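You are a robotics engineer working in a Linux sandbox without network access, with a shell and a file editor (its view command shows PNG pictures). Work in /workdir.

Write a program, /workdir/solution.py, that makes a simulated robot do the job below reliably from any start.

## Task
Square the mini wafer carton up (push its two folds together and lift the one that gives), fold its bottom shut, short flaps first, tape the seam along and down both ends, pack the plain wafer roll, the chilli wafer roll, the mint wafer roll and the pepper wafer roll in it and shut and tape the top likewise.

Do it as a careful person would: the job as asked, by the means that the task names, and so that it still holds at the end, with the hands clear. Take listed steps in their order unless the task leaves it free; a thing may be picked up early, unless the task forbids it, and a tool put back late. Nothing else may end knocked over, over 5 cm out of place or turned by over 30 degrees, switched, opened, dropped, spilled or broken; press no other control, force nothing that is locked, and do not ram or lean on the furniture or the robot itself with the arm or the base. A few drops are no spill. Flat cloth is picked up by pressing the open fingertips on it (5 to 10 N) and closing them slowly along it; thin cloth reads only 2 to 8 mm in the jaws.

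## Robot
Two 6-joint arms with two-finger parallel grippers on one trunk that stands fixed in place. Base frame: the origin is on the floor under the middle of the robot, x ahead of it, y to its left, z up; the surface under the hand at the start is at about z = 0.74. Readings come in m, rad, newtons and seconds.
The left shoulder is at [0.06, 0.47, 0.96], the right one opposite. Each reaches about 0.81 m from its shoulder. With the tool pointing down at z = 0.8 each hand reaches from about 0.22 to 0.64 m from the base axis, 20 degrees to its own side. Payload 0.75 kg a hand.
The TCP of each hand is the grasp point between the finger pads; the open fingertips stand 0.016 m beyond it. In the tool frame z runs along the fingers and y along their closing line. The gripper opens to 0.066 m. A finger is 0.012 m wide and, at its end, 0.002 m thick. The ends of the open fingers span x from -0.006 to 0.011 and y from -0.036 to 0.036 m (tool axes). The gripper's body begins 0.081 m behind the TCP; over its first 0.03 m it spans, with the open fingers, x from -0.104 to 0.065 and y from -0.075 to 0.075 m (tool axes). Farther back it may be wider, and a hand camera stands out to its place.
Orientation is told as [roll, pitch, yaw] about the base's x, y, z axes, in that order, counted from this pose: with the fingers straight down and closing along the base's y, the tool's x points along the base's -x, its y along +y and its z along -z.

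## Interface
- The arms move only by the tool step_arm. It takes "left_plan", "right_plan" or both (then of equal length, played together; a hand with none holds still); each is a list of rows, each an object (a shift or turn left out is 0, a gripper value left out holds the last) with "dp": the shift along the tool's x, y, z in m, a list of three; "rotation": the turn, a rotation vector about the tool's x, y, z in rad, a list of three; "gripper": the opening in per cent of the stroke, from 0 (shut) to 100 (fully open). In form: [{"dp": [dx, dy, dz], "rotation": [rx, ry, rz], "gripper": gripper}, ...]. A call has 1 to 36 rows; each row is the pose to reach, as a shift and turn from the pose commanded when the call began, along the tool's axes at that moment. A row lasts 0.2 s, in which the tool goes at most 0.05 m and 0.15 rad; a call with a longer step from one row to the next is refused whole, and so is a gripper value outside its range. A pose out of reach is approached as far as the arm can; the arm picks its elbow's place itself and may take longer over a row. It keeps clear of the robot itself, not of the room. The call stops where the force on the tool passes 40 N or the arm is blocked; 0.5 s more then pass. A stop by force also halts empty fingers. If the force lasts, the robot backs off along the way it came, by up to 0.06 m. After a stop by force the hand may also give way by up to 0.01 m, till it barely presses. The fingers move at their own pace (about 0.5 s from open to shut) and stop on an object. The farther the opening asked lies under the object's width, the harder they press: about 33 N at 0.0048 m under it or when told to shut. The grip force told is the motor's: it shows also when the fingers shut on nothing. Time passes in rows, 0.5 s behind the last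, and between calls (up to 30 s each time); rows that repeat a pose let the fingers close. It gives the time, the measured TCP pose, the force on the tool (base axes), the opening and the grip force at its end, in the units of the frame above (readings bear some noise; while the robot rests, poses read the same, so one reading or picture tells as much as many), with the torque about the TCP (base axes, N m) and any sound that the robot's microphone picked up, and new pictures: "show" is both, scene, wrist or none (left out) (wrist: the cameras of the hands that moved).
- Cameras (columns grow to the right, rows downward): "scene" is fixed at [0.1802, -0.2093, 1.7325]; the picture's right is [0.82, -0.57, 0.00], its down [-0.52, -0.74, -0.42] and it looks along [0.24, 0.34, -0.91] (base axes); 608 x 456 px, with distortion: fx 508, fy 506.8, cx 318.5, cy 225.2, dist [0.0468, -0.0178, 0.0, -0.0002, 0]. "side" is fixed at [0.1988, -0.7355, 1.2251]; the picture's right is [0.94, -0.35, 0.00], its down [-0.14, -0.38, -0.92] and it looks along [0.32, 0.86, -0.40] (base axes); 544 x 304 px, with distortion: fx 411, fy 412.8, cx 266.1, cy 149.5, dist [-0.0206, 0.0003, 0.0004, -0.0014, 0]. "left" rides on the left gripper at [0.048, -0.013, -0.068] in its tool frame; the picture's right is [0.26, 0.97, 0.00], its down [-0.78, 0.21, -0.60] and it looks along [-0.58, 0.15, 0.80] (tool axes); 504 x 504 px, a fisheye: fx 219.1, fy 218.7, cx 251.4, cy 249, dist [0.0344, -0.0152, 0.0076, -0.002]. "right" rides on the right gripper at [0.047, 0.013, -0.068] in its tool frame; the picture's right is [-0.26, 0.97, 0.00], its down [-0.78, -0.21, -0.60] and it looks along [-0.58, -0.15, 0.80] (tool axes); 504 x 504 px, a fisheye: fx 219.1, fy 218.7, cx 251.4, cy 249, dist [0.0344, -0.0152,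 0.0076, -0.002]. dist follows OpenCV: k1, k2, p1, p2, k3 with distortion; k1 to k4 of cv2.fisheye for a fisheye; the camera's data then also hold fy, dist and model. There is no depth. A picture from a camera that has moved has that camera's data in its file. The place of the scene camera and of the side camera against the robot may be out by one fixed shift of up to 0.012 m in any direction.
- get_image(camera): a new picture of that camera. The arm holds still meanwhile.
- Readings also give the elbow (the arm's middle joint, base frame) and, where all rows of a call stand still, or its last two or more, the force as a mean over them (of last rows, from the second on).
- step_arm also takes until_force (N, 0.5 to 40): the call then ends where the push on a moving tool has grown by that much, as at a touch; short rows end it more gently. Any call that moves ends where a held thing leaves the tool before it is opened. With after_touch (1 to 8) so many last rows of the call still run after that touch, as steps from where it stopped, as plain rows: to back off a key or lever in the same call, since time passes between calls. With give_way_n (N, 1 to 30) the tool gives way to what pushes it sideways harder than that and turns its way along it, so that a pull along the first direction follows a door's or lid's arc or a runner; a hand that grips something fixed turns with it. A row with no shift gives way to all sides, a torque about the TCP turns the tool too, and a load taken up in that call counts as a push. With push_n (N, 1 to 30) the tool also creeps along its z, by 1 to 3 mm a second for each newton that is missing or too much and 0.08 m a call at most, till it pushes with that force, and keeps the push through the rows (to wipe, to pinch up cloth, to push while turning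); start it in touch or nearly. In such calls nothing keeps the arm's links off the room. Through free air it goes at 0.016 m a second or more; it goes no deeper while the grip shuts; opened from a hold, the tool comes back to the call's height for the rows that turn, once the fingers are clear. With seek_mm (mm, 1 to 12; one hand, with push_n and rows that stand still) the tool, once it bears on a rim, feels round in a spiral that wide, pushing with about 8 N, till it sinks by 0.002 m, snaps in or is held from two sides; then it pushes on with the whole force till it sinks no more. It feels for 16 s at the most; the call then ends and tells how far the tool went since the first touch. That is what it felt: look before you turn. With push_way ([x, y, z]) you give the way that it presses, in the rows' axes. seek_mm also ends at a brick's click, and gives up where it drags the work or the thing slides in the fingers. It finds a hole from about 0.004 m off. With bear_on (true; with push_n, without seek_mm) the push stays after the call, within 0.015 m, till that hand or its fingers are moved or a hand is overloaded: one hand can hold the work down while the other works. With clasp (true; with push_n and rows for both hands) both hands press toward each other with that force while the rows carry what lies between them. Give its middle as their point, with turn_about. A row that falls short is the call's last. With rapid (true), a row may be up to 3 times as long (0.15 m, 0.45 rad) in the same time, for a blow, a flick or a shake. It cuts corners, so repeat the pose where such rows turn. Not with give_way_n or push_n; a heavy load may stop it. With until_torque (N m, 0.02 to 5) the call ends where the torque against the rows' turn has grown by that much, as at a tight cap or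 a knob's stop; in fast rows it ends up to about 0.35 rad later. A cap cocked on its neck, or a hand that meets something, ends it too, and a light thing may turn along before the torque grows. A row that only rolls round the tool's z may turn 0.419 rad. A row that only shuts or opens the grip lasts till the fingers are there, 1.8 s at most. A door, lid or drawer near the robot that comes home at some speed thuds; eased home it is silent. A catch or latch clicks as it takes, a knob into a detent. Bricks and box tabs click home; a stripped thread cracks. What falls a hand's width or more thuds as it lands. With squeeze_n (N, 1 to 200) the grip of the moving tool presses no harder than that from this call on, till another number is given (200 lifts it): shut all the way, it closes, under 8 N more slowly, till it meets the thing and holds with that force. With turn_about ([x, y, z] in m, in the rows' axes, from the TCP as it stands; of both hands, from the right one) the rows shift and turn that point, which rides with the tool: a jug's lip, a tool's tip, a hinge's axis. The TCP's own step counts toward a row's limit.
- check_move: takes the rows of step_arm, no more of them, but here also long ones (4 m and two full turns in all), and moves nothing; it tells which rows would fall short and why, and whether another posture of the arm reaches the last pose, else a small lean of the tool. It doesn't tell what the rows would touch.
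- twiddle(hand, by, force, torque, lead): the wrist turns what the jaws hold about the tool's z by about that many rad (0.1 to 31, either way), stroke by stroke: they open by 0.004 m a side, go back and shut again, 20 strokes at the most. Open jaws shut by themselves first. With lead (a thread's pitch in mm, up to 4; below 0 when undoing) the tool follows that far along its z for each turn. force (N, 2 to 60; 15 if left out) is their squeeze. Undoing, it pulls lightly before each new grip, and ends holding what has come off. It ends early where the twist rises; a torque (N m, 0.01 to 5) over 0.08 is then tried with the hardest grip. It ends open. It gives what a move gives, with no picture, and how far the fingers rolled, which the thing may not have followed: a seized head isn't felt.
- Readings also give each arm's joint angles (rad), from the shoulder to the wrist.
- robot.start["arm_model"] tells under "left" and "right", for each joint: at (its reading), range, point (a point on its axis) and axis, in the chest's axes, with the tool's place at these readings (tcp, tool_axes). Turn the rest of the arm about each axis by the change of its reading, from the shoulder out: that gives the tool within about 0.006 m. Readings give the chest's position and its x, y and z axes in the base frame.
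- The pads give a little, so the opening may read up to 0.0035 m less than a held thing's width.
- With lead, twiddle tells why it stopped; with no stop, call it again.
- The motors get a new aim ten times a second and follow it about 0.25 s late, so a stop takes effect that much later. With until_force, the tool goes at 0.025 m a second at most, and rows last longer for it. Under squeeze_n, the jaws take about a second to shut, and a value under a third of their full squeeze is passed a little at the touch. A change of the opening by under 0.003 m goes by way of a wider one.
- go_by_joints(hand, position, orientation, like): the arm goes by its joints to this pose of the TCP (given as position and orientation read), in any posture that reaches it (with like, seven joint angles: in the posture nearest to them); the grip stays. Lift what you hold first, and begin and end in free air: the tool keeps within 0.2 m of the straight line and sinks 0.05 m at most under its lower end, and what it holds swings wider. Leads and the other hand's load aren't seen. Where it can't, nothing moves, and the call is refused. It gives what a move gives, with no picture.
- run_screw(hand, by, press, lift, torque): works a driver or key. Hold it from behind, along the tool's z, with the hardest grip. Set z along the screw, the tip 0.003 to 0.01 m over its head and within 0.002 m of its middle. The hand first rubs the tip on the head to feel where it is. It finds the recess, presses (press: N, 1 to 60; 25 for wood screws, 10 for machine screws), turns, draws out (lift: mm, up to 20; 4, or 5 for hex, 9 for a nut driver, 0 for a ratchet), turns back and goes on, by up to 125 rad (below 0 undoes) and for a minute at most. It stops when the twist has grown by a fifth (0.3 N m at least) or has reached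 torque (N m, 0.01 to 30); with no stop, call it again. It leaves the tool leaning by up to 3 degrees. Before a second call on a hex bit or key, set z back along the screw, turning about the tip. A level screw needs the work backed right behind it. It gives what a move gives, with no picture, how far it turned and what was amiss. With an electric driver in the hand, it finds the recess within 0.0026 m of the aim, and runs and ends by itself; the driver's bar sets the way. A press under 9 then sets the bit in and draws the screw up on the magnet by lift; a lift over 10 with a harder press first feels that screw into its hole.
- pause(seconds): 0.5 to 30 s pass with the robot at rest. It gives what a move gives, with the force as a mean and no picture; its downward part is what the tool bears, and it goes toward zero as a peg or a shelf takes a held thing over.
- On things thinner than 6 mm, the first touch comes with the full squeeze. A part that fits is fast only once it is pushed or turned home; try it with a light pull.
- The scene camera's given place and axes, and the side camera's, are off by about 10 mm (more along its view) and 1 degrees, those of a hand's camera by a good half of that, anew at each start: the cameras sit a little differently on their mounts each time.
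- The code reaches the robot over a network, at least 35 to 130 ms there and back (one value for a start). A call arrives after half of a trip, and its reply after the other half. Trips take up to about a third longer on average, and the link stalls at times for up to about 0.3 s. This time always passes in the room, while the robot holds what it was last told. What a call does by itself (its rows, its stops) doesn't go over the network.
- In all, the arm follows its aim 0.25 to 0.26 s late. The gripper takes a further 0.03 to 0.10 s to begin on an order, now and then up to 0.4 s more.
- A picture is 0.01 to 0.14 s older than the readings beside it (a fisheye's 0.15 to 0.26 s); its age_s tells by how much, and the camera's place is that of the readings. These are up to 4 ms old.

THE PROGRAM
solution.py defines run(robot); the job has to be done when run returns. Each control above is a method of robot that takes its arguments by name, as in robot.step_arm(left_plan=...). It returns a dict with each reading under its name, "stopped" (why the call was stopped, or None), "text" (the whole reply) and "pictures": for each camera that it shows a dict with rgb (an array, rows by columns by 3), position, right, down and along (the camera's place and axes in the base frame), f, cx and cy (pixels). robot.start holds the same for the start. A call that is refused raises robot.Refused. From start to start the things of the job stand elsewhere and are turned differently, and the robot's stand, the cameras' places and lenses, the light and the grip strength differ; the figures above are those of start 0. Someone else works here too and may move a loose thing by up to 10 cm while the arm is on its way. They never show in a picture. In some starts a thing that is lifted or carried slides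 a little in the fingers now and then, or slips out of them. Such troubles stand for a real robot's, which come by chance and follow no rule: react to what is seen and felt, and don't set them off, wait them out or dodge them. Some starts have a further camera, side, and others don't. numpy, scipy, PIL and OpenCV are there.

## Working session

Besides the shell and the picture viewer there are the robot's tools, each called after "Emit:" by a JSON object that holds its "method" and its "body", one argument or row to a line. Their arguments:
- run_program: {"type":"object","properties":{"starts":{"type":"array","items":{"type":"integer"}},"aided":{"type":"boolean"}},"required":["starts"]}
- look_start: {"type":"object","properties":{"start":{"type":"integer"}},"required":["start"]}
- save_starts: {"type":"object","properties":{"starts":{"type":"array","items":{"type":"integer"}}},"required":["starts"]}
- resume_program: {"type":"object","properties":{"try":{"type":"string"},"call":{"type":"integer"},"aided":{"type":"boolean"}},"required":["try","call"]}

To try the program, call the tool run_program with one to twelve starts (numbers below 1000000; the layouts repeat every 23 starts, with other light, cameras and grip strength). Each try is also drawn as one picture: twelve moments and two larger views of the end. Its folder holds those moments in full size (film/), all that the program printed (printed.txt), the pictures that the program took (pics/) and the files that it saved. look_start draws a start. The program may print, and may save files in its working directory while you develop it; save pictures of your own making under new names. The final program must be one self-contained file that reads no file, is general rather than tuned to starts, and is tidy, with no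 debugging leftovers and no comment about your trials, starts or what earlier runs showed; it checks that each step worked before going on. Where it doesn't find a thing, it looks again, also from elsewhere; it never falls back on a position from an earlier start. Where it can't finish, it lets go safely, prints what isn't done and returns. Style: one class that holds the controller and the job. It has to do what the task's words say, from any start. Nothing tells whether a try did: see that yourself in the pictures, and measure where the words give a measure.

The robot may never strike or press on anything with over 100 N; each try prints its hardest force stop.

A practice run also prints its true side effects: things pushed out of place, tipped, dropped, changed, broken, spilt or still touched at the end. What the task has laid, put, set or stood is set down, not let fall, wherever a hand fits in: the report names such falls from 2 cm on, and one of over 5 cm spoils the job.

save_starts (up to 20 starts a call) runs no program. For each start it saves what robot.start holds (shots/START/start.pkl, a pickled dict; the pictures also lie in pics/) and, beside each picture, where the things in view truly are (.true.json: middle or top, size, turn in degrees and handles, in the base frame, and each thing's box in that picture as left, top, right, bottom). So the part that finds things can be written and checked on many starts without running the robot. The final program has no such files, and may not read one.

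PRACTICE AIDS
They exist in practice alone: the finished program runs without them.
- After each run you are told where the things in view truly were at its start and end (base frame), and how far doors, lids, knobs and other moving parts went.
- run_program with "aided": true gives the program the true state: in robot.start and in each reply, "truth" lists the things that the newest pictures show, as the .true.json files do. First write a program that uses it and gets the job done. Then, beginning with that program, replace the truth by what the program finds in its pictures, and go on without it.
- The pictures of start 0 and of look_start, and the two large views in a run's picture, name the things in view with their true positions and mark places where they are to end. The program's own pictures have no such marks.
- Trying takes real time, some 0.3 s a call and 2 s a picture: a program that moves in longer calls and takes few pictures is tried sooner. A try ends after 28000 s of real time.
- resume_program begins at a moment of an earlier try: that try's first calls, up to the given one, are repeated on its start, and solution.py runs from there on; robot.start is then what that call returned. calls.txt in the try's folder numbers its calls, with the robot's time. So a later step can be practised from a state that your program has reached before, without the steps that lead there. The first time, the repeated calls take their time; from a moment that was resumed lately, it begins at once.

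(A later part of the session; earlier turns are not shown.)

```bash
cd /workdir; cat src/0_head.py src/1_motion.py
```

```text
"""Square up the mini wafer carton, shut and tape its bottom, pack four rolls, shut and tape its top.

Lengths are in metres, forces in newtons, joint angles in radians and all other angles in degrees.
A pose is (position, axes); a row of a motion is (position, axes, jaw gap or None).
"""
import contextlib
import math

import cv2
import numpy as np
from scipy import sparse
from scipy.spatial.transform import Rotation

X, Y, Z = np.eye(3)
HANDS = ('left', 'right')
SIDE = {'left': 1, 'right': -1}
TABLE = 0.74

# The arms; the left one mirrors the right one.
SHOULDER = np.array([0.06, -0.47, 0.96])
MIRROR = np.diag([1.0, -1.0, 1.0])
TOOL_DOWN = np.diag([-1.0, 1.0, -1.0])
UPPER_ARM, FOREARM, HAND, ELBOW_BEND = 0.3059, 0.3, 0.1997, 0.1974
JOINT_LOW = np.array([-3.054, -1.815, 0.035, -3.054, -1.832, -3.054])
JOINT_HIGH = np.array([3.054, 1.221, 3.106, 3.054, 2.199, 3.054])
JOINT_STIFFNESS = np.array([150.0, 230.0, 220.0, 55.0, 75.0, 10.0])
STROKE, TIP = 0.066, 0.016
FINGER = np.array([(x, y, 0.019) for x in (-0.006, 0.004) for y in (-0.002, 0.005)]
                  + [(x, y, -0.06) for x in (-0.028, 0.028) for y in (-0.001, 0.034)])
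HAND_HULL = np.array(
    [(0, y, TIP) for y in (-0.035, 0, 0.035)] + [(x, y, -0.035) for x in (-0.012, 0.012) for y in (-0.048, 0.048)]
    + [(x, y, z) for x in (-0.028, 0.028) for y in (-0.075, -0.03, 0.03, 0.075) for z in (-0.081, -0.111)]
    + [(x, y, z) for x in (-0.104, -0.065) for y in (-0.022, 0.022) for z in (-0.096, -0.13)]
    + [(0.065, y, -0.066) for y in (-0.025, 0.025)]
    + [(x, y, -0.2) for x in (-0.035, 0.035) for y in (-0.035, 0.035)])
CALIBRATION_POSTURES = np.array([
    (-0.07, 0.44, 1.82, 1.02, 1.16, -1.89), (1.33, -0.23, 2.15, -0.96, 0.85, -2.74),
    (1.52, 0.97, 0.56, -0.65, 1.82, -0.33), (1.36, -0.01, 2.26, -1.29, 0.82, 0.33),
    (0.84, 1.03, 0.50, 0.61, 1.59, 1.85), (-0.01, 0.05, 2.11, 1.01, 1.28, 2.09),
    (0.85, 0.20, 1.45, 0.30, 1.15, 0.60)])

# The carton: inner length and width, flap length, the card's thickness, and the hinges' heights over its middle.
LENGTH, WIDTH, FLAP, CARD = 0.24, 0.145, 0.073, 0.0036
LONG_HINGE, SHORT_HINGE = 0.041, 0.037
END = LENGTH / 2 + CARD
RIM, FLAT = 0.002, 10
FLAPS = ('near', 'far', 'left', 'right')
CLOSING_SITE, PACKING_SITE = (0.366, -0.05), (0.366, 0.015)
TAPING_SITE, TURNING_SITE = (0.383, -0.094, 144), (0.385, -0.04, 90)
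ROLLS, ROLL_RADIUS = ('plain', 'chilli', 'mint', 'pepper'), 0.025

# Colours: the range of hue, and the saturations at which a pixel begins to count and counts in full.
COLOURS = {'card': (24, 100, 0.12, 0.26), 'red': (-30, 24, 0.14, 0.3), 'label': (26, 48, 0.45, 0.6),
           'plain': (50, 95, 0.55, 0.8), 'chilli': (-15, 24, 0.5, 0.9),
           'mint': (110, 175, 0.25, 0.55), 'pepper': (190, 260, 0.22, 0.45)}


def sin(angle):
    return math.sin(math.radians(angle))


def cos(angle):
    return math.cos(math.radians(angle))


def unit(vector):
    return np.asarray(vector, float) / np.linalg.norm(vector)


def heading(angle):
    return np.array([cos(angle), sin(angle), 0.0])


def rotation(vector):
    return Rotation.from_rotvec(vector).as_matrix()


def rotation_vector(matrix):
    return Rotation.from_matrix(matrix).as_rotvec()


def turn(axis, angle):
    return rotation(unit(axis) * math.radians(angle))


def about_y(radians):
    c, s = math.cos(radians), math.sin(radians)
    return np.array([[c, 0, s], [0, 1, 0], [-s, 0, c]])


def about_z(radians):
    c, s = math.cos(radians), math.sin(radians)
    return np.array([[c, -s, 0], [s, c, 0], [0, 0, 1]])


def frame(along, x):
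    """Tool axes with the fingers pointing `along` and the tool's x as near to `x` as can be."""
    along = unit(along)
    x = unit(x - along * (x @ along))
    return np.column_stack([x, np.cross(along, x), along])


def tip_at(point, axes, gap=None):
    return point - axes[:, 2] * TIP, axes, gap


def between(start, end, count):
    """`count` evenly spaced poses after `start`, the last one at `end`."""
    swing = rotation_vector(end[1] @ start[1].T)
    return [(start[0] + (end[0] - start[0]) * k / count, rotation(swing * k / count) @ start[1])
            for k in range(1, count + 1)]


def distance(a, b):
    """The shift (m) and the turn (rad) between two poses."""
    return np.linalg.norm(a[0] - b[0]), np.linalg.norm(rotation_vector(a[1] @ b[1].T))


def forward(hand, q):
    elbow = SHOULDER + about_z(q[0]) @ about_y(q[1] + ELBOW_BEND)[:, 2] * UPPER_ARM
    forearm = about_z(q[0]) @ about_y(q[1] + q[2])
    axes = forearm @ about_z(q[3]) @ about_y(q[4]) @ about_z(q[5])
    position = elbow + forearm[:, 2] * FOREARM + axes[:, 2] * HAND
    return (MIRROR @ position, MIRROR @ axes @ MIRROR) if hand == 'left' else (position, axes)


def inverse(hand, pose, near=None):
    """The joint angles for a pose (those nearest to `near`, if given), or None beyond the arm's length."""
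    position, axes = (MIRROR @ pose[0], MIRROR @ pose[1] @ MIRROR) if hand == 'left' else pose[:2]
    wrist = position - axes[:, 2] * HAND - SHOULDER
    bend = (wrist @ wrist - UPPER_ARM ** 2 - FOREARM ** 2) / (2 * UPPER_ARM * FOREARM)
    if abs(bend) > 1:
        return None
    elbow, waist = math.acos(bend), math.atan2(wrist[1], wrist[0])
    shoulder = (math.atan2(math.hypot(wrist[0], wrist[1]), wrist[2])
                - math.atan2(FOREARM * math.sin(elbow), UPPER_ARM + FOREARM * bend))
    rest = (about_z(waist) @ about_y(shoulder + elbow)).T @ axes
    q = np.array([waist, shoulder - ELBOW_BEND, elbow + ELBOW_BEND, math.atan2(rest[1, 2], rest[0, 2]),
                  math.acos(np.clip(rest[2, 2], -1, 1)), math.atan2(rest[2, 1], -rest[2, 0])])
    if near is None:
        return q
    options = np.array([q, q * [1, 1, 1, 1, -1, 1] + [0, 0, 0, math.pi, 0, math.pi]])
    options = near + (options - near + math.pi) % math.tau - math.pi
    return options[np.abs(options - near).sum(axis=1).argmin()]


def jacobian(hand, q):
    position, axes = forward(hand, q)
    columns = []
    for nudge in np.eye(6) * 1e-5:
        moved, turned = forward(hand, q + nudge)
        spin = turned @ axes.T
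        columns.append([*(moved - position), spin[2, 1], spin[0, 2], spin[1, 0]])
    return np.array(columns).T / 1e-5


def joint_lag(q, way):
    """How far the soft joints come to rest behind their command, having last moved `way` (-1 to 1)."""
    lever = UPPER_ARM * math.sin(q[1] + ELBOW_BEND) + 0.6 * FOREARM * math.sin(q[1] + q[2]) + 0.01
    rising = np.array([3.2, 1.2 - 14 * lever, 3.4, 3.0, 3.5, 3.3])
    falling = np.array([-2.9, -15 - 82 * lever, -13.6, -3.0, -3.7, -3.3])
    return (rising + falling + way * (rising - falling)) / 2000


def ramp(values, low, high):
    return np.clip((values - low) / (high - low), 0, 1)


def slab(centre, *half_edges):
    """The corners of a block."""
    corners = np.array([centre], float)
    for edge in half_edges:
        corners = np.vstack([corners + edge, corners - edge])
    return corners


def disc(centre, first, second, half_height):
    """Points round both rims of a cylinder."""
    angles = np.linspace(0, math.tau, 24, endpoint=False)[:, None]
    rim = centre + np.cos(angles) * first + np.sin(angles) * second
    return np.vstack([rim + half_height, rim - half_height])


# The tape gun in its own frame: handle, roll, hub and the tape's run to the roller.
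GUN_PARTS = [(slab((X + Y) * 0.001, X * 0.065, Y * 0.0105, Z * 0.015), 'red'),
             (disc(np.array([0.125, 0.0275, 0]), X * 0.054, Y * 0.054, Z * 0.025), 'card'),
             (disc(np.array([0.125, 0.0275, 0.025]), X * 0.0355, Y * 0.0355, Z * 0.001), 'red'),
             (slab(np.array([0.198, 0.003, 0]), np.array([0.024, -0.046, 0]), Z * 0.025), 'card')]
# Seen from its other side, it also shows the hub's back and a grey plate.
GUN_BACK = [(GUN_PARTS[2][0] * [1, 1, -1], 'red'),
            (np.array([(x, y, -0.028) for x, y in ((0.049, 0.039), (0.154, 0.039), (0.234, -0.027), (0.229, -0.038),
                                                   (0.049, -0.016))]), None)]
ROLLER, ROLLER_RADIUS, GUN_GRASP, GUN_WEIGHT = np.array([0.23, -0.03, 0]), 0.015, 0.04, 3.4


class CartonJob:
    """The arms' controller, the vision and the job. A step that fails raises RuntimeError."""

    def __init__(self, robot):
        self.robot = robot
        self.reply = robot.start
        self.offset = {hand: np.zeros(6) for hand in HANDS}
        self.sent, self.aim, self.joints, self.way, self.push, self.anchored = {}, {}, {}, {}, {}, {}
        self.told_mount = {}
        for hand in HANDS:
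            self.take_over(hand)
            position, axes = self.read_pose(hand)
            place, view = self.told_camera(robot.start['pictures'][hand])
            self.told_mount[hand] = axes.T @ (place - position), axes.T @ view
        self.mount = dict(self.told_mount)
        self.white = {}
        self.load = {hand: np.zeros((0, 3)) for hand in HANDS}
        self.sounds = ''
        self.leaflet_foot = 0.62
        self.box, self.outcomes = None, []
        self.put_down = {}
        self.gun = self.gun_place = self.held = None
        self.gun_taken = self.strip_laid = False
        self.rolls, self.packed = {}, {}
        self.long_flaps_set = False
        self.taped = set()
        self.squarings = 0

    # ------------------------------------------------------------------ moving the arms

    def read_pose(self, hand):
        axes = Rotation.from_euler('xyz', self.reply[hand + '_orientation']).as_matrix() @ TOOL_DOWN
        return np.array(self.reply[hand + '_position']), axes

    def read_joints(self, hand):
        return np.delete(np.array(self.reply[hand + '_joint angles']), 2)

    def pose(self, hand):
        """Where the tool truly is."""
        return forward(hand, self.read_joints(hand) + self.offset[hand])

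    def tip(self, hand):
        position, axes = self.pose(hand)
        return position + axes[:, 2] * TIP

    def gap(self, hand):
        return self.reply[hand + '_finger_gap']

    def holding(self, hand):
        return len(self.load[hand]) > 0

    def take_over(self, hand):
        """Go on from where the arm stands; its command is unknown until it next goes by its joints."""
        self.sent[hand], self.aim[hand] = self.read_pose(hand), self.pose(hand)
        self.joints[hand] = self.read_joints(hand)
        self.way[hand], self.push[hand], self.anchored[hand] = np.zeros(6), np.zeros(3), False

    def solve(self, hand, pose, near=None, margin=0.0):
        """The joint readings that truly put the tool at a pose, or None if it is out of reach."""
        q = inverse(hand, pose, None if near is None else near + self.offset[hand])
        if q is None:
            return None
        q = q - self.offset[hand]
        return q if min((q - JOINT_LOW).min(), (JOINT_HIGH - q).min()) >= margin else None

    def leeway(self, hand, rows):
        """How far the joints keep from their limits through some rows; minus infinity where the arm can't follow."""
        postures = [self.solve(hand, row) for row in rows]
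        if any(q is None for q in postures) or np.abs(np.diff(postures, axis=0)).max() > 1.5:
            return -np.inf
        return min((postures - JOINT_LOW).min(), (JOINT_HIGH - postures).min(), np.abs(postures)[:, 4].min())

    def call(self, control, **arguments):
        try:
            self.reply = getattr(self.robot, control)(**arguments)
        except self.robot.Refused as refusal:
            raise RuntimeError(f'the robot refused a move ({refusal})') from refusal
        self.sounds += ' '.join(line for line in self.reply['text'].split('\n') if 'heard' in line)

    def commands(self, hand, track, push, rise):
        """For each row: the command that makes up for the joints' lag and adds the push, and the arm's state."""
        q, way, rows = self.joints[hand], self.way[hand], []
        for k, row in enumerate(track):
            goal = self.solve(hand, row, q)
            if goal is None or np.abs(goal - q).max() > 0.8:
                raise RuntimeError(f'the {hand} arm does not reach {np.round(row[0], 3)}')
            way, q = np.clip(way + (goal - q) / 0.002, -1, 1), goal
            force = self.push[hand] + (push - self.push[hand]) * min(1, (k + 1) / rise)
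            give = jacobian(hand, q)[:3].T @ force / JOINT_STIFFNESS if force.any() else 0
            rows.append((forward(hand, q + joint_lag(q, way) + give), row[:2], q, way, row[2]))
        return rows

    def play(self, tracks, push=None, rise=None, hold=1, **options):
        """Run one list of rows for each hand. `push` (a force for each hand) builds up over `rise` rows and stays."""
        count = max(map(len, tracks.values()))
        push = {hand: np.array((push or {}).get(hand, self.push[hand]), float) for hand in tracks}
        plans = {hand: self.commands(hand, track + track[-1:] * (count + hold - len(track)), push[hand], rise or count)
                 for hand, track in tracks.items()}
        rows, last = [], dict(self.sent)
        for k in range(count + hold):
            spans = np.array([distance(last[hand], plan[k][0]) for hand, plan in plans.items()])
            pieces = max(1, math.ceil((spans / (0.049, 0.147)).max()))
            lines = {hand: between(last[hand], plan[k][0], pieces) for hand, plan in plans.items()}
            rows += [{hand: (lines[hand][j], *plans[hand][k][1:]) for hand in plans} for j in range(pieces)]
            last = {hand: plan[k][0] for hand, plan in plans.items()}
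        self.push.update(push)
        for first in range(0, len(rows), 36):
            chunk, arguments = rows[first:first + 36], dict(options)
            for hand in plans:
                position, axes = self.sent[hand]
                arguments[hand + '_plan'] = [
                    {'dp': (axes.T @ (command[0] - position)).tolist(),
                     'rotation': rotation_vector(axes.T @ command[1]).tolist(),
                     **({} if gap is None else {'gripper': float(np.clip(100 * gap / STROKE, 0, 100))})}
                    for command, *_, gap in (row[hand] for row in chunk)]
            self.call('step_arm', **arguments)
            for hand in plans:
                self.sent[hand], self.aim[hand], self.joints[hand], self.way[hand] = chunk[-1][hand][:4]
            if self.reply['stopped']:
                for hand in HANDS:
                    self.take_over(hand)
                raise RuntimeError(self.reply['stopped'])

    def move(self, goals, speed=0.025, spin=0.1, rows=1, **options):
        """Straight lines through one row, or a list of rows, for each hand; `speed` and `spin` are per row."""
        goals = {hand: goal if isinstance(goal, list) else [goal] for hand, goal in goals.items()}
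        tracks, last = {hand: [] for hand in goals}, dict(self.aim)
        for k in range(max(map(len, goals.values()))):
            leg = {hand: goal[min(k, len(goal) - 1)] for hand, goal in goals.items()}
            spans = np.array([distance(last[hand], row) for hand, row in leg.items()])
            count = max(rows, math.ceil((spans / (speed, spin)).max() - 1e-6))
            for hand, row in leg.items():
                tracks[hand] += [(*pose, row[2]) for pose in between(last[hand], row, count)]
            last = leg
        self.play(tracks, **options)

    def shift(self, shifts, **options):
        self.move({hand: (self.aim[hand][0] + by, self.aim[hand][1], None) for hand, by in shifts.items()}, **options)

    def sweep(self, row_at, keys, rows, hands=HANDS, **options):
        """Follow `row_at(hand, *key)` while the key glides through `keys`, in `rows` rows from each to the next."""
        keys = np.array(keys, float)
        steps = [a + (b - a) * k / rows for a, b in zip(keys, keys[1:]) for k in range(1, rows + 1)]
        self.play({hand: [row_at(hand, *key) for key in [keys[0]] + steps] for hand in hands}, **options)

    def grip(self, hand, gap, **options):
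        self.play({hand: [(*self.aim[hand], gap)]}, hold=3, **options)

    def let_go(self, hand, gap):
        self.load[hand] = np.zeros((0, 3))
        self.grip(hand, gap, squeeze_n=200)

    def press(self, push, rows=4):
        self.play({hand: [(*self.aim[hand], None)] * rows for hand in push}, push=push, hold=2)

    def release(self, shifts, **options):
        self.shift(shifts, push=dict.fromkeys(shifts, np.zeros(3)), rise=1, **options)

    def clearance(self, hand, pose):
        """How far a hand and its load keep from the table's things, the deck, the leaflet and the other hand."""
        points = pose[0] + np.vstack([HAND_HULL, self.load[hand]]) @ pose[1].T
        x, _, z = points.T
        other = self.aim['left' if hand == 'right' else 'right']
        room = [z - 0.8, np.maximum(x - 0.165, z - 0.835), (self.leaflet_foot - x) * sin(60) + (z - TABLE) * cos(60),
                np.linalg.norm(points - other[0] + other[1][:, 2] * 0.08, axis=1) - 0.11]
        if self.box is not None:
            centre, axes = self.box_frame(self.box)
            corners = (np.vstack(self.box_slabs(self.box)) - centre) @ axes
            local = (points - centre) @ axes
            room.append(np.maximum(corners.min(axis=0) - local, local - corners.max(axis=0)).max(axis=1))
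        return np.array([part.min() for part in room])

    def route(self, hand, goal):
        """Joint postures that lead to the goal's through free air."""
        start = self.joints[hand]

        def room(q):
            return self.clearance(hand, forward(hand, q + self.offset[hand]))

        def free(a, b):
            needed = np.minimum(0.025, np.minimum(room(a), room(b)) - 0.003)
            shares = np.linspace(0, 1, 3 + int(np.abs(b - a).max() / 0.05))[1:-1]
            return all((room(a + (b - a) * share) >= needed).all() for share in shares)

        def raised(q, height):
            position, axes = forward(hand, q + self.offset[hand])
            lifted = self.solve(hand, (position + Z * height, axes), q, 0.02)
            return q - [0, 2 * height, 0, 0, 0, 0] if lifted is None else lifted

        rest = self.solve(hand, self.rest_pose(hand))
        detours = [[]] + [[raised(start, a), raised(goal, b)][(a == 0):2 - (b == 0)] for a, b in (
            (0, 0.05), (0.05, 0), (0.05, 0.05), (0, 0.11), (0.11, 0), (0.11, 0.11), (0.18, 0.18))]
        detours += [[rest], [raised(start, 0.08), rest, raised(goal, 0.08)], [raised(start, 0.2), rest, raised(goal, 0.2)]]
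        for detour in detours:
            stops = [start, *detour, goal]
            if all(free(a, b) for a, b in zip(stops, stops[1:])):
                return stops
        raise RuntimeError(f'the {hand} arm finds no free way')

    def travel(self, goals, hold=1):
        """Go through free air to a row for each hand."""
        tracks = {}
        for hand, row in goals.items():
            goal = self.solve(hand, row)
            if goal is None:
                raise RuntimeError(f'the {hand} arm does not reach {np.round(row[0], 3)}')
            stops, tracks[hand] = self.route(hand, goal), []
            for a, b in zip(stops, stops[1:]):
                shift, swing = distance(forward(hand, a), forward(hand, b))
                count = math.ceil(max(shift / 0.04, swing / 0.13, np.abs(b - a).max() / 0.17, 1))
                tracks[hand] += [(*forward(hand, a + (b - a) * k / count + self.offset[hand]), row[2])
                                 for k in range(1, count + 1)]
        self.play(tracks, push={hand: self.push[hand] * self.holding(hand) for hand in goals}, hold=hold)
        for hand in goals:
            if not self.anchored[hand]:
                q = self.joints[hand]
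                position, axes = self.sent[hand] = forward(hand, q + joint_lag(q, self.way[hand]))
                self.call('go_by_joints', hand=hand, position=position.tolist(), like=np.insert(q, 2, 0).tolist(),
                          orientation=Rotation.from_matrix(axes @ TOOL_DOWN).as_euler('xyz').tolist())
                self.anchored[hand] = not self.reply['stopped']

    @staticmethod
    def rest_pose(hand, gap=None):
        return np.array([0.3, SIDE[hand] * 0.42, 1.05]), TOOL_DOWN, gap
```

```bash
cd /workdir; cat src/2_vision.py src/3_find.py
```

```text
    # ------------------------------------------------------------------ cameras and calibration

    @staticmethod
    def told_camera(picture):
        axes = np.column_stack([picture['right'], picture['down'], picture['along']])
        return np.array(picture['position']), Rotation.from_matrix(axes).as_matrix()

    def snap(self, hand):
        """A picture from a hand's camera, its fingers blacked out, with the joint readings at which it was taken."""
        picture = self.robot.get_image(camera=hand)['pictures'][hand]
        place, view = self.told_camera(picture)
        axes = view @ self.told_mount[hand][1].T
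        q = inverse(hand, (place - axes @ self.told_mount[hand][0], axes), self.read_joints(hand))
        shot = {**picture, 'rgb': picture['rgb'].copy(), 'hand': hand, 'q': self.read_joints(hand) if q is None else q}
        position, axes = forward(hand, shot['q'] + self.offset[hand])
        for side in (-1, 1):
            corners = (FINGER + Y * self.gap(hand) / 2) * [1, side, 1]
            edges = np.vstack([np.linspace(a, b, 9) for a in corners for b in corners])
            spots = np.column_stack(self.pixels(shot, position + edges @ axes.T))
            cv2.fillConvexPoly(shot['rgb'], cv2.convexHull(np.clip(spots, -200, 700).astype(np.int32)), (0, 0, 0))
        return shot

    def camera(self, shot):
        """Where the camera of a shot truly was."""
        hand = shot['hand']
        position, axes = forward(hand, shot['q'] + self.offset[hand])
        return position + axes @ self.mount[hand][0], axes @ self.mount[hand][1]

    def pixels(self, shot, points):
        place, view = self.camera(shot)
        x, y, z = np.moveaxis((points - place) @ view, -1, 0)
        radius = np.hypot(x, y) + 1e-9
        angle = np.arctan2(radius, z)
        bent = angle * np.polyval([*shot['dist'][::-1], 1], angle ** 2)
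        scale = np.where(angle < 1.3, bent, 9) / radius
        return ((shot['f'] * x * scale + shot['cx']).astype(np.float32),
                (shot['fy'] * y * scale + shot['cy']).astype(np.float32))

    def sample(self, shot, points):
        """The colours that a shot shows at a grid of points."""
        return cv2.remap(np.ascontiguousarray(shot['rgb']), *self.pixels(shot, points), cv2.INTER_LINEAR)

    @staticmethod
    def grid(origin, across, down, width, height):
        columns, rows = np.meshgrid(np.arange(width), np.arange(height))
        return origin + columns[..., None] * across + rows[..., None] * down

    def features(self, shot, plane):
        """Marks in a shot that is flattened onto a plane: their spots, descriptors, places and rays."""
        grey = cv2.cvtColor(self.sample(shot, self.grid(*plane)), cv2.COLOR_RGB2GRAY)
        block = np.ones((9, 9), np.uint8)
        lit = cv2.erode((cv2.morphologyEx(grey, cv2.MORPH_CLOSE, block) > 60).astype(np.uint8), block)
        sift = cv2.SIFT_create(contrastThreshold=0.03)
        marks = list({mark.pt: mark for mark in sift.detect(grey, lit) if mark.size < 14}.values())
        if len(marks) < 10:
            return None
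        for mark in marks:
            mark.angle = 0
        marks, codes = sift.compute(grey, marks)
        spots = np.array([mark.pt for mark in marks]) - 0.25
        places = plane[0] + spots @ np.array(plane[1:3])
        place, view = self.camera(shot)
        rays = (places - place) @ view
        return spots, np.sqrt(codes / (codes.sum(axis=1, keepdims=True) + 1)), places, \
            rays / np.linalg.norm(rays, axis=1, keepdims=True)

    @staticmethod
    def matches(a, b):
        likeness = a[1] @ b[1].T * (np.linalg.norm(a[0][:, None] - b[0], axis=2) < 80)
        first, second = np.arange(len(likeness)), likeness.argmax(axis=1)
        best, mutual = likeness[first, second], likeness.argmax(axis=0)[second] == first
        likeness[first, second] = 0
        good = mutual & (best > 0.88) & (1 - best < 0.6 * (1 - likeness.max(axis=1)))
        if good.sum() < 10:
            return []
        first, second = first[good], second[good]
        agree = cv2.findHomography(a[0][first], b[0][second], cv2.RANSAC, 3.0)[1].ravel() > 0
        return list(zip(first[agree], second[agree])) if agree.sum() >= 10 else []

    def landmarks(self, shots):
        """Marks on the table and the leaflet that three or more shots show: (shot, landmark, ray) and places."""
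        slope = X * cos(60) + Z * sin(60)
        planes = [(np.array([0.68, 0.42, 0.75]), -Y / 1000, -X / 1000, 880, 520),
                  (np.array([0.67, 0.35, TABLE]) + slope * 0.34, -Y / 1000, -slope / 1000, 700, 380)]
        sightings, places = [], []
        for plane in planes:
            found = {k: marks for k, shot in enumerate(shots) if (marks := self.features(shot, plane))}
            groups = {}
            for m in found:
                for n in (n for n in found if n < m):
                    for i, j in self.matches(found[m], found[n]):
                        group = groups.get((m, i), frozenset([(m, i)])) | groups.get((n, j), frozenset([(n, j)]))
                        groups.update(dict.fromkeys(group, group))
            for group in set(groups.values()):
                if len(group) >= 3 and len({k for k, _ in group}) == len(group):
                    sightings += [(k, len(places), *found[k][3][i]) for k, i in group]
                    places.append(np.median([found[k][2][i] for k, i in group], axis=0))
        return np.array(sightings), np.array(places)

    def adjust(self, shots, sightings, places):
        """Fit the joints' offsets and the cameras' mounts to the sightings. Gives their errors and the places."""
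        seen_in, landmark, rays = sightings[:, 0].astype(int), sightings[:, 1].astype(int), sightings[:, 2:]
        spread = np.array(([0.02] * 3 + [0.05] * 3 + [0.004] * 3 + [0.008] * 3) * 2
                          + ([0.0004] * 3 + [0.001] * 3) * len(shots))
        state = np.zeros(len(spread))

        def blocks(values, columns, count):
            return sparse.bsr_matrix((values, columns, np.arange(len(values) + 1)),
                                     shape=(3 * len(values), values.shape[2] * count)).tocsr()

        def adopt():
            for hand, values in zip(HANDS, state[:24].reshape(2, 12)):
                self.offset[hand] = values[:6].copy()
                self.mount[hand] = self.told_mount[hand][0] + values[6:9], rotation(values[9:]) @ self.told_mount[hand][1]

        for tolerance in (0.1, 0.05, 0.02, 0.01, 0.005, 0.003, 0.003, 0.003, 0.003):
            adopt()
            chain = np.hstack([np.zeros((6 * len(shots), 24)), np.eye(6 * len(shots))])
            eyes, views = [], []
            for k, (shot, jitter) in enumerate(zip(shots, state[24:].reshape(-1, 6))):
                hand, (place, view) = shot['hand'], self.camera(shot)
                q = shot['q'] + self.offset[hand]
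                (position, axes), joints = forward(hand, q), jacobian(hand, q)
                joints[:3] += np.cross(joints[3:].T, place - position).T
                column = 12 * HANDS.index(hand)
                chain[6 * k:6 * k + 6, column:column + 12] = np.hstack([joints, np.kron(np.eye(2), axes)])
                eyes.append(place + jitter[:3])
                views.append(rotation(jitter[3:]) @ view)
            seen = np.einsum('nij,nj->ni', np.array(views)[seen_in], rays)
            toward = places[landmark] - np.array(eyes)[seen_in]
            reach = np.linalg.norm(toward, axis=1, keepdims=True)
            toward /= reach
            errors = np.linalg.norm(toward - seen, axis=1)
            weight = 500 / np.sqrt(1 + (errors / tolerance) ** 2)[:, None, None]
            by_place = weight * (np.eye(3) - toward[:, :, None] * toward[:, None, :]) / reach[:, :, None]
            by_camera = np.concatenate([-by_place, weight * np.cross(np.eye(3), seen[:, None])], axis=2)
            miss = (weight[:, 0] * (toward - seen)).ravel()
            cameras, points = blocks(by_camera, seen_in, len(shots)), blocks(by_place, landmark, len(places))
            firmness = np.tile(np.eye(3) * 400, (len(places), 1, 1))
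            np.add.at(firmness, landmark, np.einsum('nki,nkj->nij', by_place, by_place))
            slack = blocks(np.linalg.inv(firmness), np.arange(len(places)), len(places))
            link = cameras.T @ points
            normal = chain.T @ (cameras.T @ cameras - link @ slack @ link.T).toarray() @ chain
            slope = chain.T @ (cameras.T @ miss - link @ (slack @ (points.T @ miss)))
            step = -np.linalg.solve(normal + np.diag(spread ** -2), slope + state / spread ** 2)
            state += step
            places = places - (slack @ (points.T @ miss + link.T @ (chain @ step))).reshape(-1, 3)
        adopt()
        return errors, places

    def calibrate(self):
        """Learn how far the joints' readings and the cameras' told places are off, from views of the table."""
        shots = []
        self.travel({hand: self.rest_pose(hand, STROKE) for hand in HANDS})
        for hand in HANDS:
            for posture in CALIBRATION_POSTURES:
                self.travel({hand: (*forward(hand, posture), None)})
                shots.append(self.snap(hand))
            self.travel({hand: self.rest_pose(hand)})
            table = np.vstack([self.sample(shot, self.grid(np.array([0.2, -0.4, TABLE]), X / 100, Y / 100, 42, 80))
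                               for shot in shots if shot['hand'] == hand]).reshape(-1, 3)
            tints = -np.diff(np.log(table[table.min(axis=1) > 70] + 8.0), axis=1)
            white = np.zeros(2)
            for width in (0.25, 0.15, 0.08):
                white = np.median(tints[np.linalg.norm(tints - white, axis=1) < width], axis=0)
            self.white[hand] = white
        sightings, places = self.landmarks(shots)
        if len(sightings) < 400:
            raise RuntimeError('too few landmarks to calibrate on')
        errors, places = self.adjust(shots, sightings, places)
        for hand in HANDS:
            self.aim[hand] = forward(hand, self.joints[hand] + self.offset[hand])
        agreeing = np.bincount(sightings[errors < 0.006, 0].astype(int), minlength=len(shots))
        if (errors < 0.006).mean() < 0.85 or (agreeing.reshape(2, -1) >= 15).sum(axis=1).min() < 5:
            raise RuntimeError('the calibration views disagree')
        leaflet = places[(places[:, 0] > 0.6) & (places[:, 2] > 0.81) & (np.abs(places[:, 1]) < 0.2)]
        if len(leaflet) > 20:
            self.leaflet_foot = np.percentile(leaflet[:, 0] - (leaflet[:, 2] - TABLE) * cos(60) / sin(60), 15)
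        return shots

    def look(self, hands, target, reach=0.28, lean=35, bearing=0):
        """Pictures of a spot from each hand's own side, turned round the spot by `bearing`."""
        goals = {}
        for hand in hands:
            for more, out in ((0, 0), (8, 0), (8, 0.04), (16, 0.04), (-15, 0), (24, 0.08), (-30, 0), (30, 0.15)):
                away = heading(SIDE[hand] * (105 + bearing)) * sin(lean + more) + Z * cos(lean + more)
                axes = frame(-away, -X)
                goals[hand] = target + away * (reach + out) - axes @ self.mount[hand][0], axes, STROKE
                if self.solve(hand, goals[hand], margin=0.1) is not None \
                        and self.clearance(hand, goals[hand])[[0, 1, 2, -1]].min() > 0.02:
                    break
        self.travel(goals)
        return [self.snap(hand) for hand in hands]


    # ------------------------------------------------------------------ finding the things

    @staticmethod
    def box_frame(box):
        """The carton's middle and its axes: along it, from its near to its far wall, and toward its lower flaps."""
        along = heading(box['yaw'])
        across = turn(along, box['roll']) @ Z
        height = box['z'] if box['roll'] else TABLE + CARD + WIDTH / 2 * sin(box['shear'])
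        return np.array([box['x'], box['y'], height]), np.column_stack([along, across, np.cross(along, across)])

    def box_walls(self, box):
        """For each wall: its middle, the way along it and the way out of the carton."""
        centre, axes = self.box_frame(box)
        along, slant = axes[:, 0], axes[:, 1] * sin(box['shear']) - axes[:, 0] * cos(box['shear'])
        walls = {}
        for name, reach, edge in (('near', -slant * WIDTH, along), ('far', slant * WIDTH, along),
                                  ('left', along * LENGTH, slant), ('right', -along * LENGTH, slant)):
            out = unit(reach - edge * (reach @ edge))
            walls[name] = centre + (reach + out * CARD) / 2, edge, out
        return walls

    def box_slabs(self, box):
        down, slabs = self.box_frame(box)[1][:, 2], []
        for name, (middle, edge, out) in self.box_walls(box).items():
            half, hinge = (WIDTH / 2, SHORT_HINGE) if name in HANDS else (LENGTH / 2, LONG_HINGE)
            slabs.append(slab(middle, edge * half, out * CARD / 2, down * hinge))
            for way, angle in ((-down, box[name]), (down, box['lower'])):
                flap = way * cos(angle) - out * sin(angle)
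                slabs.append(slab(middle + way * hinge + flap * FLAP / 2, edge * (half - 0.003), flap * FLAP / 2,
                                  np.cross(edge, flap) * CARD / 2))
        return slabs

    @staticmethod
    def gun_frame(gun):
        """The middle of the gun's handle and its axes: toward the nose, toward the roll and along the roll's axle."""
        axes = turn(Z, gun['yaw']) @ turn(Y, gun['pitch']) @ turn(X, gun['roll'])
        return np.array([gun['x'], gun['y'], gun['z']]), axes

    def gun_parts(self, gun, parts=GUN_PARTS):
        origin, axes = self.gun_frame(gun)
        return [(origin + part @ axes.T, colour) for part, colour in parts]

    def lying_gun(self, gun):
        return self.gun_parts(gun, GUN_PARTS + GUN_BACK if gun['roll'] else GUN_PARTS)

    def tints(self, shot, points):
        """Hue and saturation at a grid of points, and where the picture is light enough to tell them."""
        rgb = self.sample(shot, points)
        red, yellow = np.moveaxis(-np.diff(np.log(rgb + 8.0), axis=-1) - self.white[shot['hand']], -1, 0)
        saturation = np.hypot(red, yellow)
        lit = (rgb.max(axis=-1) > np.where(saturation > 0.2, 20, 52)).astype(np.uint8)
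        lit = cv2.erode(cv2.dilate(lit, np.ones((3, 3), np.uint8)), np.ones((5, 5), np.uint8))
        return np.degrees(np.arctan2(yellow, red)), saturation, lit

    def shares(self, shot, points, colours):
        """How much of each colour a grid of points shows, and where no other thing is in the way."""
        hue, saturation, lit = self.tints(shot, points)
        shares = []
        for colour in colours:
            low, high, pale, full = COLOURS[colour]
            shares.append(((hue - low) % 360 < high - low) * ramp(saturation, pale, full))
        shares = np.stack(shares, axis=-1).astype(np.float32)
        foreign = ((saturation > 0.3) & (shares.max(axis=-1) == 0)).astype(np.uint8)
        return shares, lit * (1 - cv2.dilate(foreign, np.ones((3, 3), np.uint8))).astype(np.float32)

    def fit(self, shots, parts_of, guess, spread, sizes=(60, 120, 240)):
        """Fit a model's outline to the shots. `parts_of(state)` lists convex parts with their colours, and `spread`
        tells how far the free entries of the state may be off. Gives the state and the share of the outline that fits."""
        state, names = dict(guess), list(spread)
        prior = np.array([spread[name] for name in names])
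        colours = sorted({colour for _, colour in parts_of(state) if colour})

        def corners(candidate):
            return np.vstack([part for part, _ in parts_of(candidate)])

        def smooth(image):
            return cv2.GaussianBlur(image, (0, 0), 1.6).reshape(*image.shape[:2], -1)

        def mended(image):
            return cv2.morphologyEx(image, cv2.MORPH_CLOSE, np.ones((len(image) // 100 * 2 + 1,) * 2)).reshape(image.shape)

        def drawn(candidate, place, axes, focal, size):
            canvas = np.zeros((3 * size, 3 * size, 3), np.uint8)
            for part, colour in sorted(parts_of(candidate),
                                       key=lambda p: -np.linalg.norm(p[0].mean(axis=0) - place) if p[1] else 0):
                local = (part - place) @ axes
                spots = (local[:, :2] / np.maximum(local[:, 2:], 0.03) * focal + size / 2) * 3 + 1
                cv2.fillConvexPoly(canvas, cv2.convexHull(np.round(spots * 16).astype(np.int32)),
                                   [255 * (colour == other) for other in colours], shift=4)
            small = cv2.resize(mended(canvas), (size, size), interpolation=cv2.INTER_AREA)
            return smooth(small[..., :len(colours)].astype(np.float32) / 255)

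        for size in sizes:
            points = corners(state)
            centre = (points.max(axis=0) + points.min(axis=0)) / 2
            radius = np.linalg.norm(points - centre, axis=1).max() * (1.1 + 20 / size)
            nudges = [2 * radius / size / np.abs(corners({**state, name: state[name] + 1e-4}) - points).max() * 1e-4
                      for name in names]
            views = []
            for shot in shots:
                place = self.camera(shot)[0]
                axes, focal = frame(centre - place, X), size / 2 * np.linalg.norm(centre - place) / radius
                fine = 480 // size
                step = axes[:, :2].T / focal / fine
                rays = self.grid(place + axes[:, 2] - step.sum(axis=0) * (240 + (fine - 1) / 2), *step, 480, 480)
                shares, known = self.shares(shot, rays, colours)
                shares, known = (cv2.resize(image, (size, size), interpolation=cv2.INTER_AREA)
                                 for image in (mended(shares) * known[..., None], known))
                known = smooth(known)
                views.append(((place, axes, focal, size), smooth(shares) / (known + 1e-3), ramp(known, 0.6, 0.95)))
            for _ in range(6):
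                normal = np.diag(np.append(prior, 0.5) ** -2)
                slope = np.append([guess[name] - state[name] for name in names] / prior ** 2, 0)
                fitting = shown = 1e-9
                for view, seen, known in views:
                    model = drawn(state, *view)
                    band = (model > 0.03) & (model < 0.97)
                    miss, edge = (seen - model)[band], (model * (1 - model))[band]
                    columns = [((drawn({**state, name: state[name] + nudge}, *view)
                                 - drawn({**state, name: state[name] - nudge}, *view)) / (2 * nudge))[band]
                               for name, nudge in zip(names, nudges)] + [edge]
                    weight = (known * (0.02 + smooth(seen * (1 - seen))))[band] / (1 + (miss / 0.35) ** 2)
                    columns = np.array(columns)
                    normal += columns * weight @ columns.T * 20
                    slope += columns @ (weight * miss) * 20
                    edge = edge * np.broadcast_to(known, band.shape)[band] * (edge > 0.2)
                    fitting, shown = fitting + edge @ (np.abs(miss) < 0.45), shown + edge.sum()
                steps = np.linalg.solve(normal, slope)[:-1] / nudges
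                for name, nudge, change in zip(names, nudges, np.clip(steps, -3, 3)):
                    state[name] += change * nudge
                if np.abs(steps).max() < 0.1:
                    break
        return state, fitting / shown

    def patch(self, shots, colour, size, near, radius):
        """The middle and heading of the patch of a colour that best fits `size` on the level of `near`, or None."""
        count = int(radius * 1000)
        points = self.grid(near - (X + Y) * radius, X * 0.002, Y * 0.002, count, count)
        found, seen = 0, 1e-6
        for shot in shots:
            toward = self.camera(shot)[0] - points
            weight = self.tints(shot, points)[2] * (toward[..., 2] / np.linalg.norm(toward, axis=-1)) ** 8
            found, seen = found + self.shares(shot, points, [colour])[0][..., 0] * weight, seen + weight
        mask = cv2.medianBlur((found / seen > 0.5).astype(np.uint8), 3)
        pieces = cv2.findContours(mask, cv2.RETR_EXTERNAL, cv2.CHAIN_APPROX_SIMPLE)[0]
        pieces = sorted((piece for piece in pieces if cv2.contourArea(piece) > 20), key=cv2.contourArea, reverse=True)
        best, least = None, 0.03
        for group in pieces[:6]:
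            for piece in pieces:
                joined = np.vstack([group, piece])
                if (np.sort(cv2.minAreaRect(joined)[1])[::-1] * 0.002 < np.array(size) + 0.015).all():
                    group = joined
            middle, sides, angle = cv2.minAreaRect(group)
            misfit = np.linalg.norm(np.sort(sides)[::-1] * 0.002 - size)
            if misfit < least:
                least = misfit
                best = points[0, 0] + np.append(middle, 0) * 0.002, (angle + 90 * (sides[1] > sides[0])) % 180
        return best

    def box_parts(self, box):
        return [(corners, 'card') for corners in self.box_slabs(box)]

    def fit_box(self, shots, guesses):
        """The carton as it fits the shots from one of the guesses, or from beside them; None if nothing fits."""
        best, most = None, 0.74
        for shift in [0 * X] + [heading(angle) * 0.07 for angle in range(0, 360, 60)]:
            for guess in guesses:
                spread = {'x': 0.05, 'y': 0.05, 'yaw': 15}
                if guess['lower'] == 0 and guess['shear'] > 10:
                    spread['shear'] = 15
                spread.update({flap: 15 for flap in ('near', 'far') if 10 < guess[flap] < 90})
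                guess = {**guess, 'x': guess['x'] + shift[0], 'y': guess['y'] + shift[1]}
                box, fitting = self.fit(shots, self.box_parts, guess, spread)
                if fitting > most:
                    best, most = box, fitting
            if most > 0.82:
                break
        return best

    def expect(self, *changes):
        """Note what may become of the carton, the likeliest first."""
        self.outcomes = [{**self.box, **change} for change in changes]

    def find_box(self, hands=HANDS):
        """Look at the carton, and tell which of the expected outcomes has come about."""
        hands, guesses = [hand for hand in hands if not self.holding(hand)], self.outcomes or [self.box]
        self.box = guesses[0]
        for bearing, reach in ((0, 0.34), (25, 0.38), (-25, 0.38)):
            box = self.fit_box(self.look(hands, self.box_frame(self.box)[0], reach, 35, bearing), guesses)
            if box:
                self.box, self.outcomes = box, []
                return
        raise RuntimeError('the carton is not to be made out')

    def approach_box(self, row_of, hands=HANDS):
        """Bring the hands to `row_of(hand)` by the carton, and see from there that it has not been moved."""
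        eyes = [hand for hand in hands if not self.holding(hand)] or [hand for hand in HANDS if hand not in hands]
        for _ in range(3):
            self.travel({hand: row_of(hand) for hand in hands})
            box, fitting = self.fit([self.snap(hand) for hand in eyes], self.box_parts, self.box,
                                    {'x': 0.02, 'y': 0.02, 'yaw': 5})
            moved = np.abs(np.vstack(self.box_slabs(box)) - np.vstack(self.box_slabs(self.box))).max()
            self.note('approach', moved, fitting)
            if moved < 0.013 and fitting > 0.7:
                return
            self.find_box()
        raise RuntimeError('the carton does not stay in its place')

    def fit_gun(self, shots, near):
        """The gun as it lies on the table, either side up, or None."""
        handle = self.patch(shots, 'red', (0.126, 0.033), np.array([*near[:2], TABLE + 0.035]), 0.33)
        if not handle:
            return None
        (x, y, _), yaw = handle
        spread = {'x': 0.02, 'y': 0.02, 'yaw': 8}
        guesses = [dict(x=x, y=y, z=TABLE + z, yaw=(yaw + back + 180) % 360 - 180, pitch=pitch, roll=roll)
                   for back in (0, 180) for z, pitch, roll in ((0.029, 0, 0), (0.021, -4, 180))]
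        guess = max((self.fit(shots, self.lying_gun, guess, spread, (60, 120)) for guess in guesses), key=lambda f: f[1])[0]
        gun, fitting = self.fit(shots, self.lying_gun, guess, spread, (240,))
        self.note('fit_gun', fitting, gun['x'], gun['y'], gun['yaw'], gun['roll'])
        return gun if fitting > 0.75 else None

    def fit_roll(self, shots, name, near, radius=0.3):
        return self.patch(shots, name, (0.102, 0.052), np.array([*near[:2], TABLE + ROLL_RADIUS]), radius)

    def search(self, hand, name, finder, near, shots=()):
        """What `finder(shots, spot)` finds in the given shots or, failing that, in new ones from round a spot."""
        found, inward = shots and finder(shots, near), -Y * SIDE[hand]
        for shift in (0 * X, X * 0.08, -X * 0.08, inward * 0.13, -inward * 0.1, X * 0.17, -X * 0.15, inward * 0.26):
            found = found or finder(self.look([hand], near + shift, 0.33 if shift.any() else 0.25, 10), near + shift)
        if not found:
            raise RuntimeError(f'the {name} is nowhere to be seen')
        return found

    def find_roll(self, name, near, shots):
        self.rolls[name] = self.search('left', f'{name} roll', lambda s, spot: self.fit_roll(s, name, spot), near, shots)

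    def survey(self, shots):
        """Find the flat carton, the gun and the rolls."""
        middle, right, left = (np.array([0.42, y, TABLE + 0.012]) for y in (0, -0.36, 0.3))
        label, yaw = self.search('right', 'carton', lambda s, spot: self.patch(s, 'label', (0.235, 0.07), spot, 0.33),
                                 middle, shots)
        x, y, _ = label + heading(yaw) * WIDTH / 2
        self.box = dict(x=x, y=y, z=TABLE, yaw=yaw, roll=0, shear=2, lower=0, **dict.fromkeys(FLAPS, 0))
        self.gun = self.gun_place = self.search('right', 'tape gun', self.fit_gun, right, shots)
        for name in ROLLS:
            self.find_roll(name, left, shots)
        self.find_box()

    def room(self, points, but=None):
        """How far points keep from the gun and from the rolls on the table, `but` one."""
        bars = [(middle - heading(yaw) * 0.033, middle + heading(yaw) * 0.033, 0.029, 0.05)
                for name, (middle, yaw) in self.rolls.items() if name != but and name not in self.packed]
        origin, axes = self.gun_frame(self.gun)
        bars += [(origin + axes[:, :2] @ a, origin + axes[:, :2] @ b, radius, height) for a, b, radius, height in (
            ((-0.058, 0), (0.07, 0), 0.013, 0.046), ((0.124, 0.028), (0.126, 0.028), 0.054, 0.058),
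            ((0.17, 0), (0.229, -0.031), 0.02, 0.056))]
        least = np.inf
        for start, end, radius, height in bars:
            offsets, run = (points - start)[:, :2], (end - start)[:2]
            aside = np.linalg.norm(offsets - np.outer(np.clip(offsets @ run / (run @ run), 0, 1), run), axis=1)
            least = min(least, np.maximum(aside - radius, points[:, 2] - TABLE - height).min())
        return least
```

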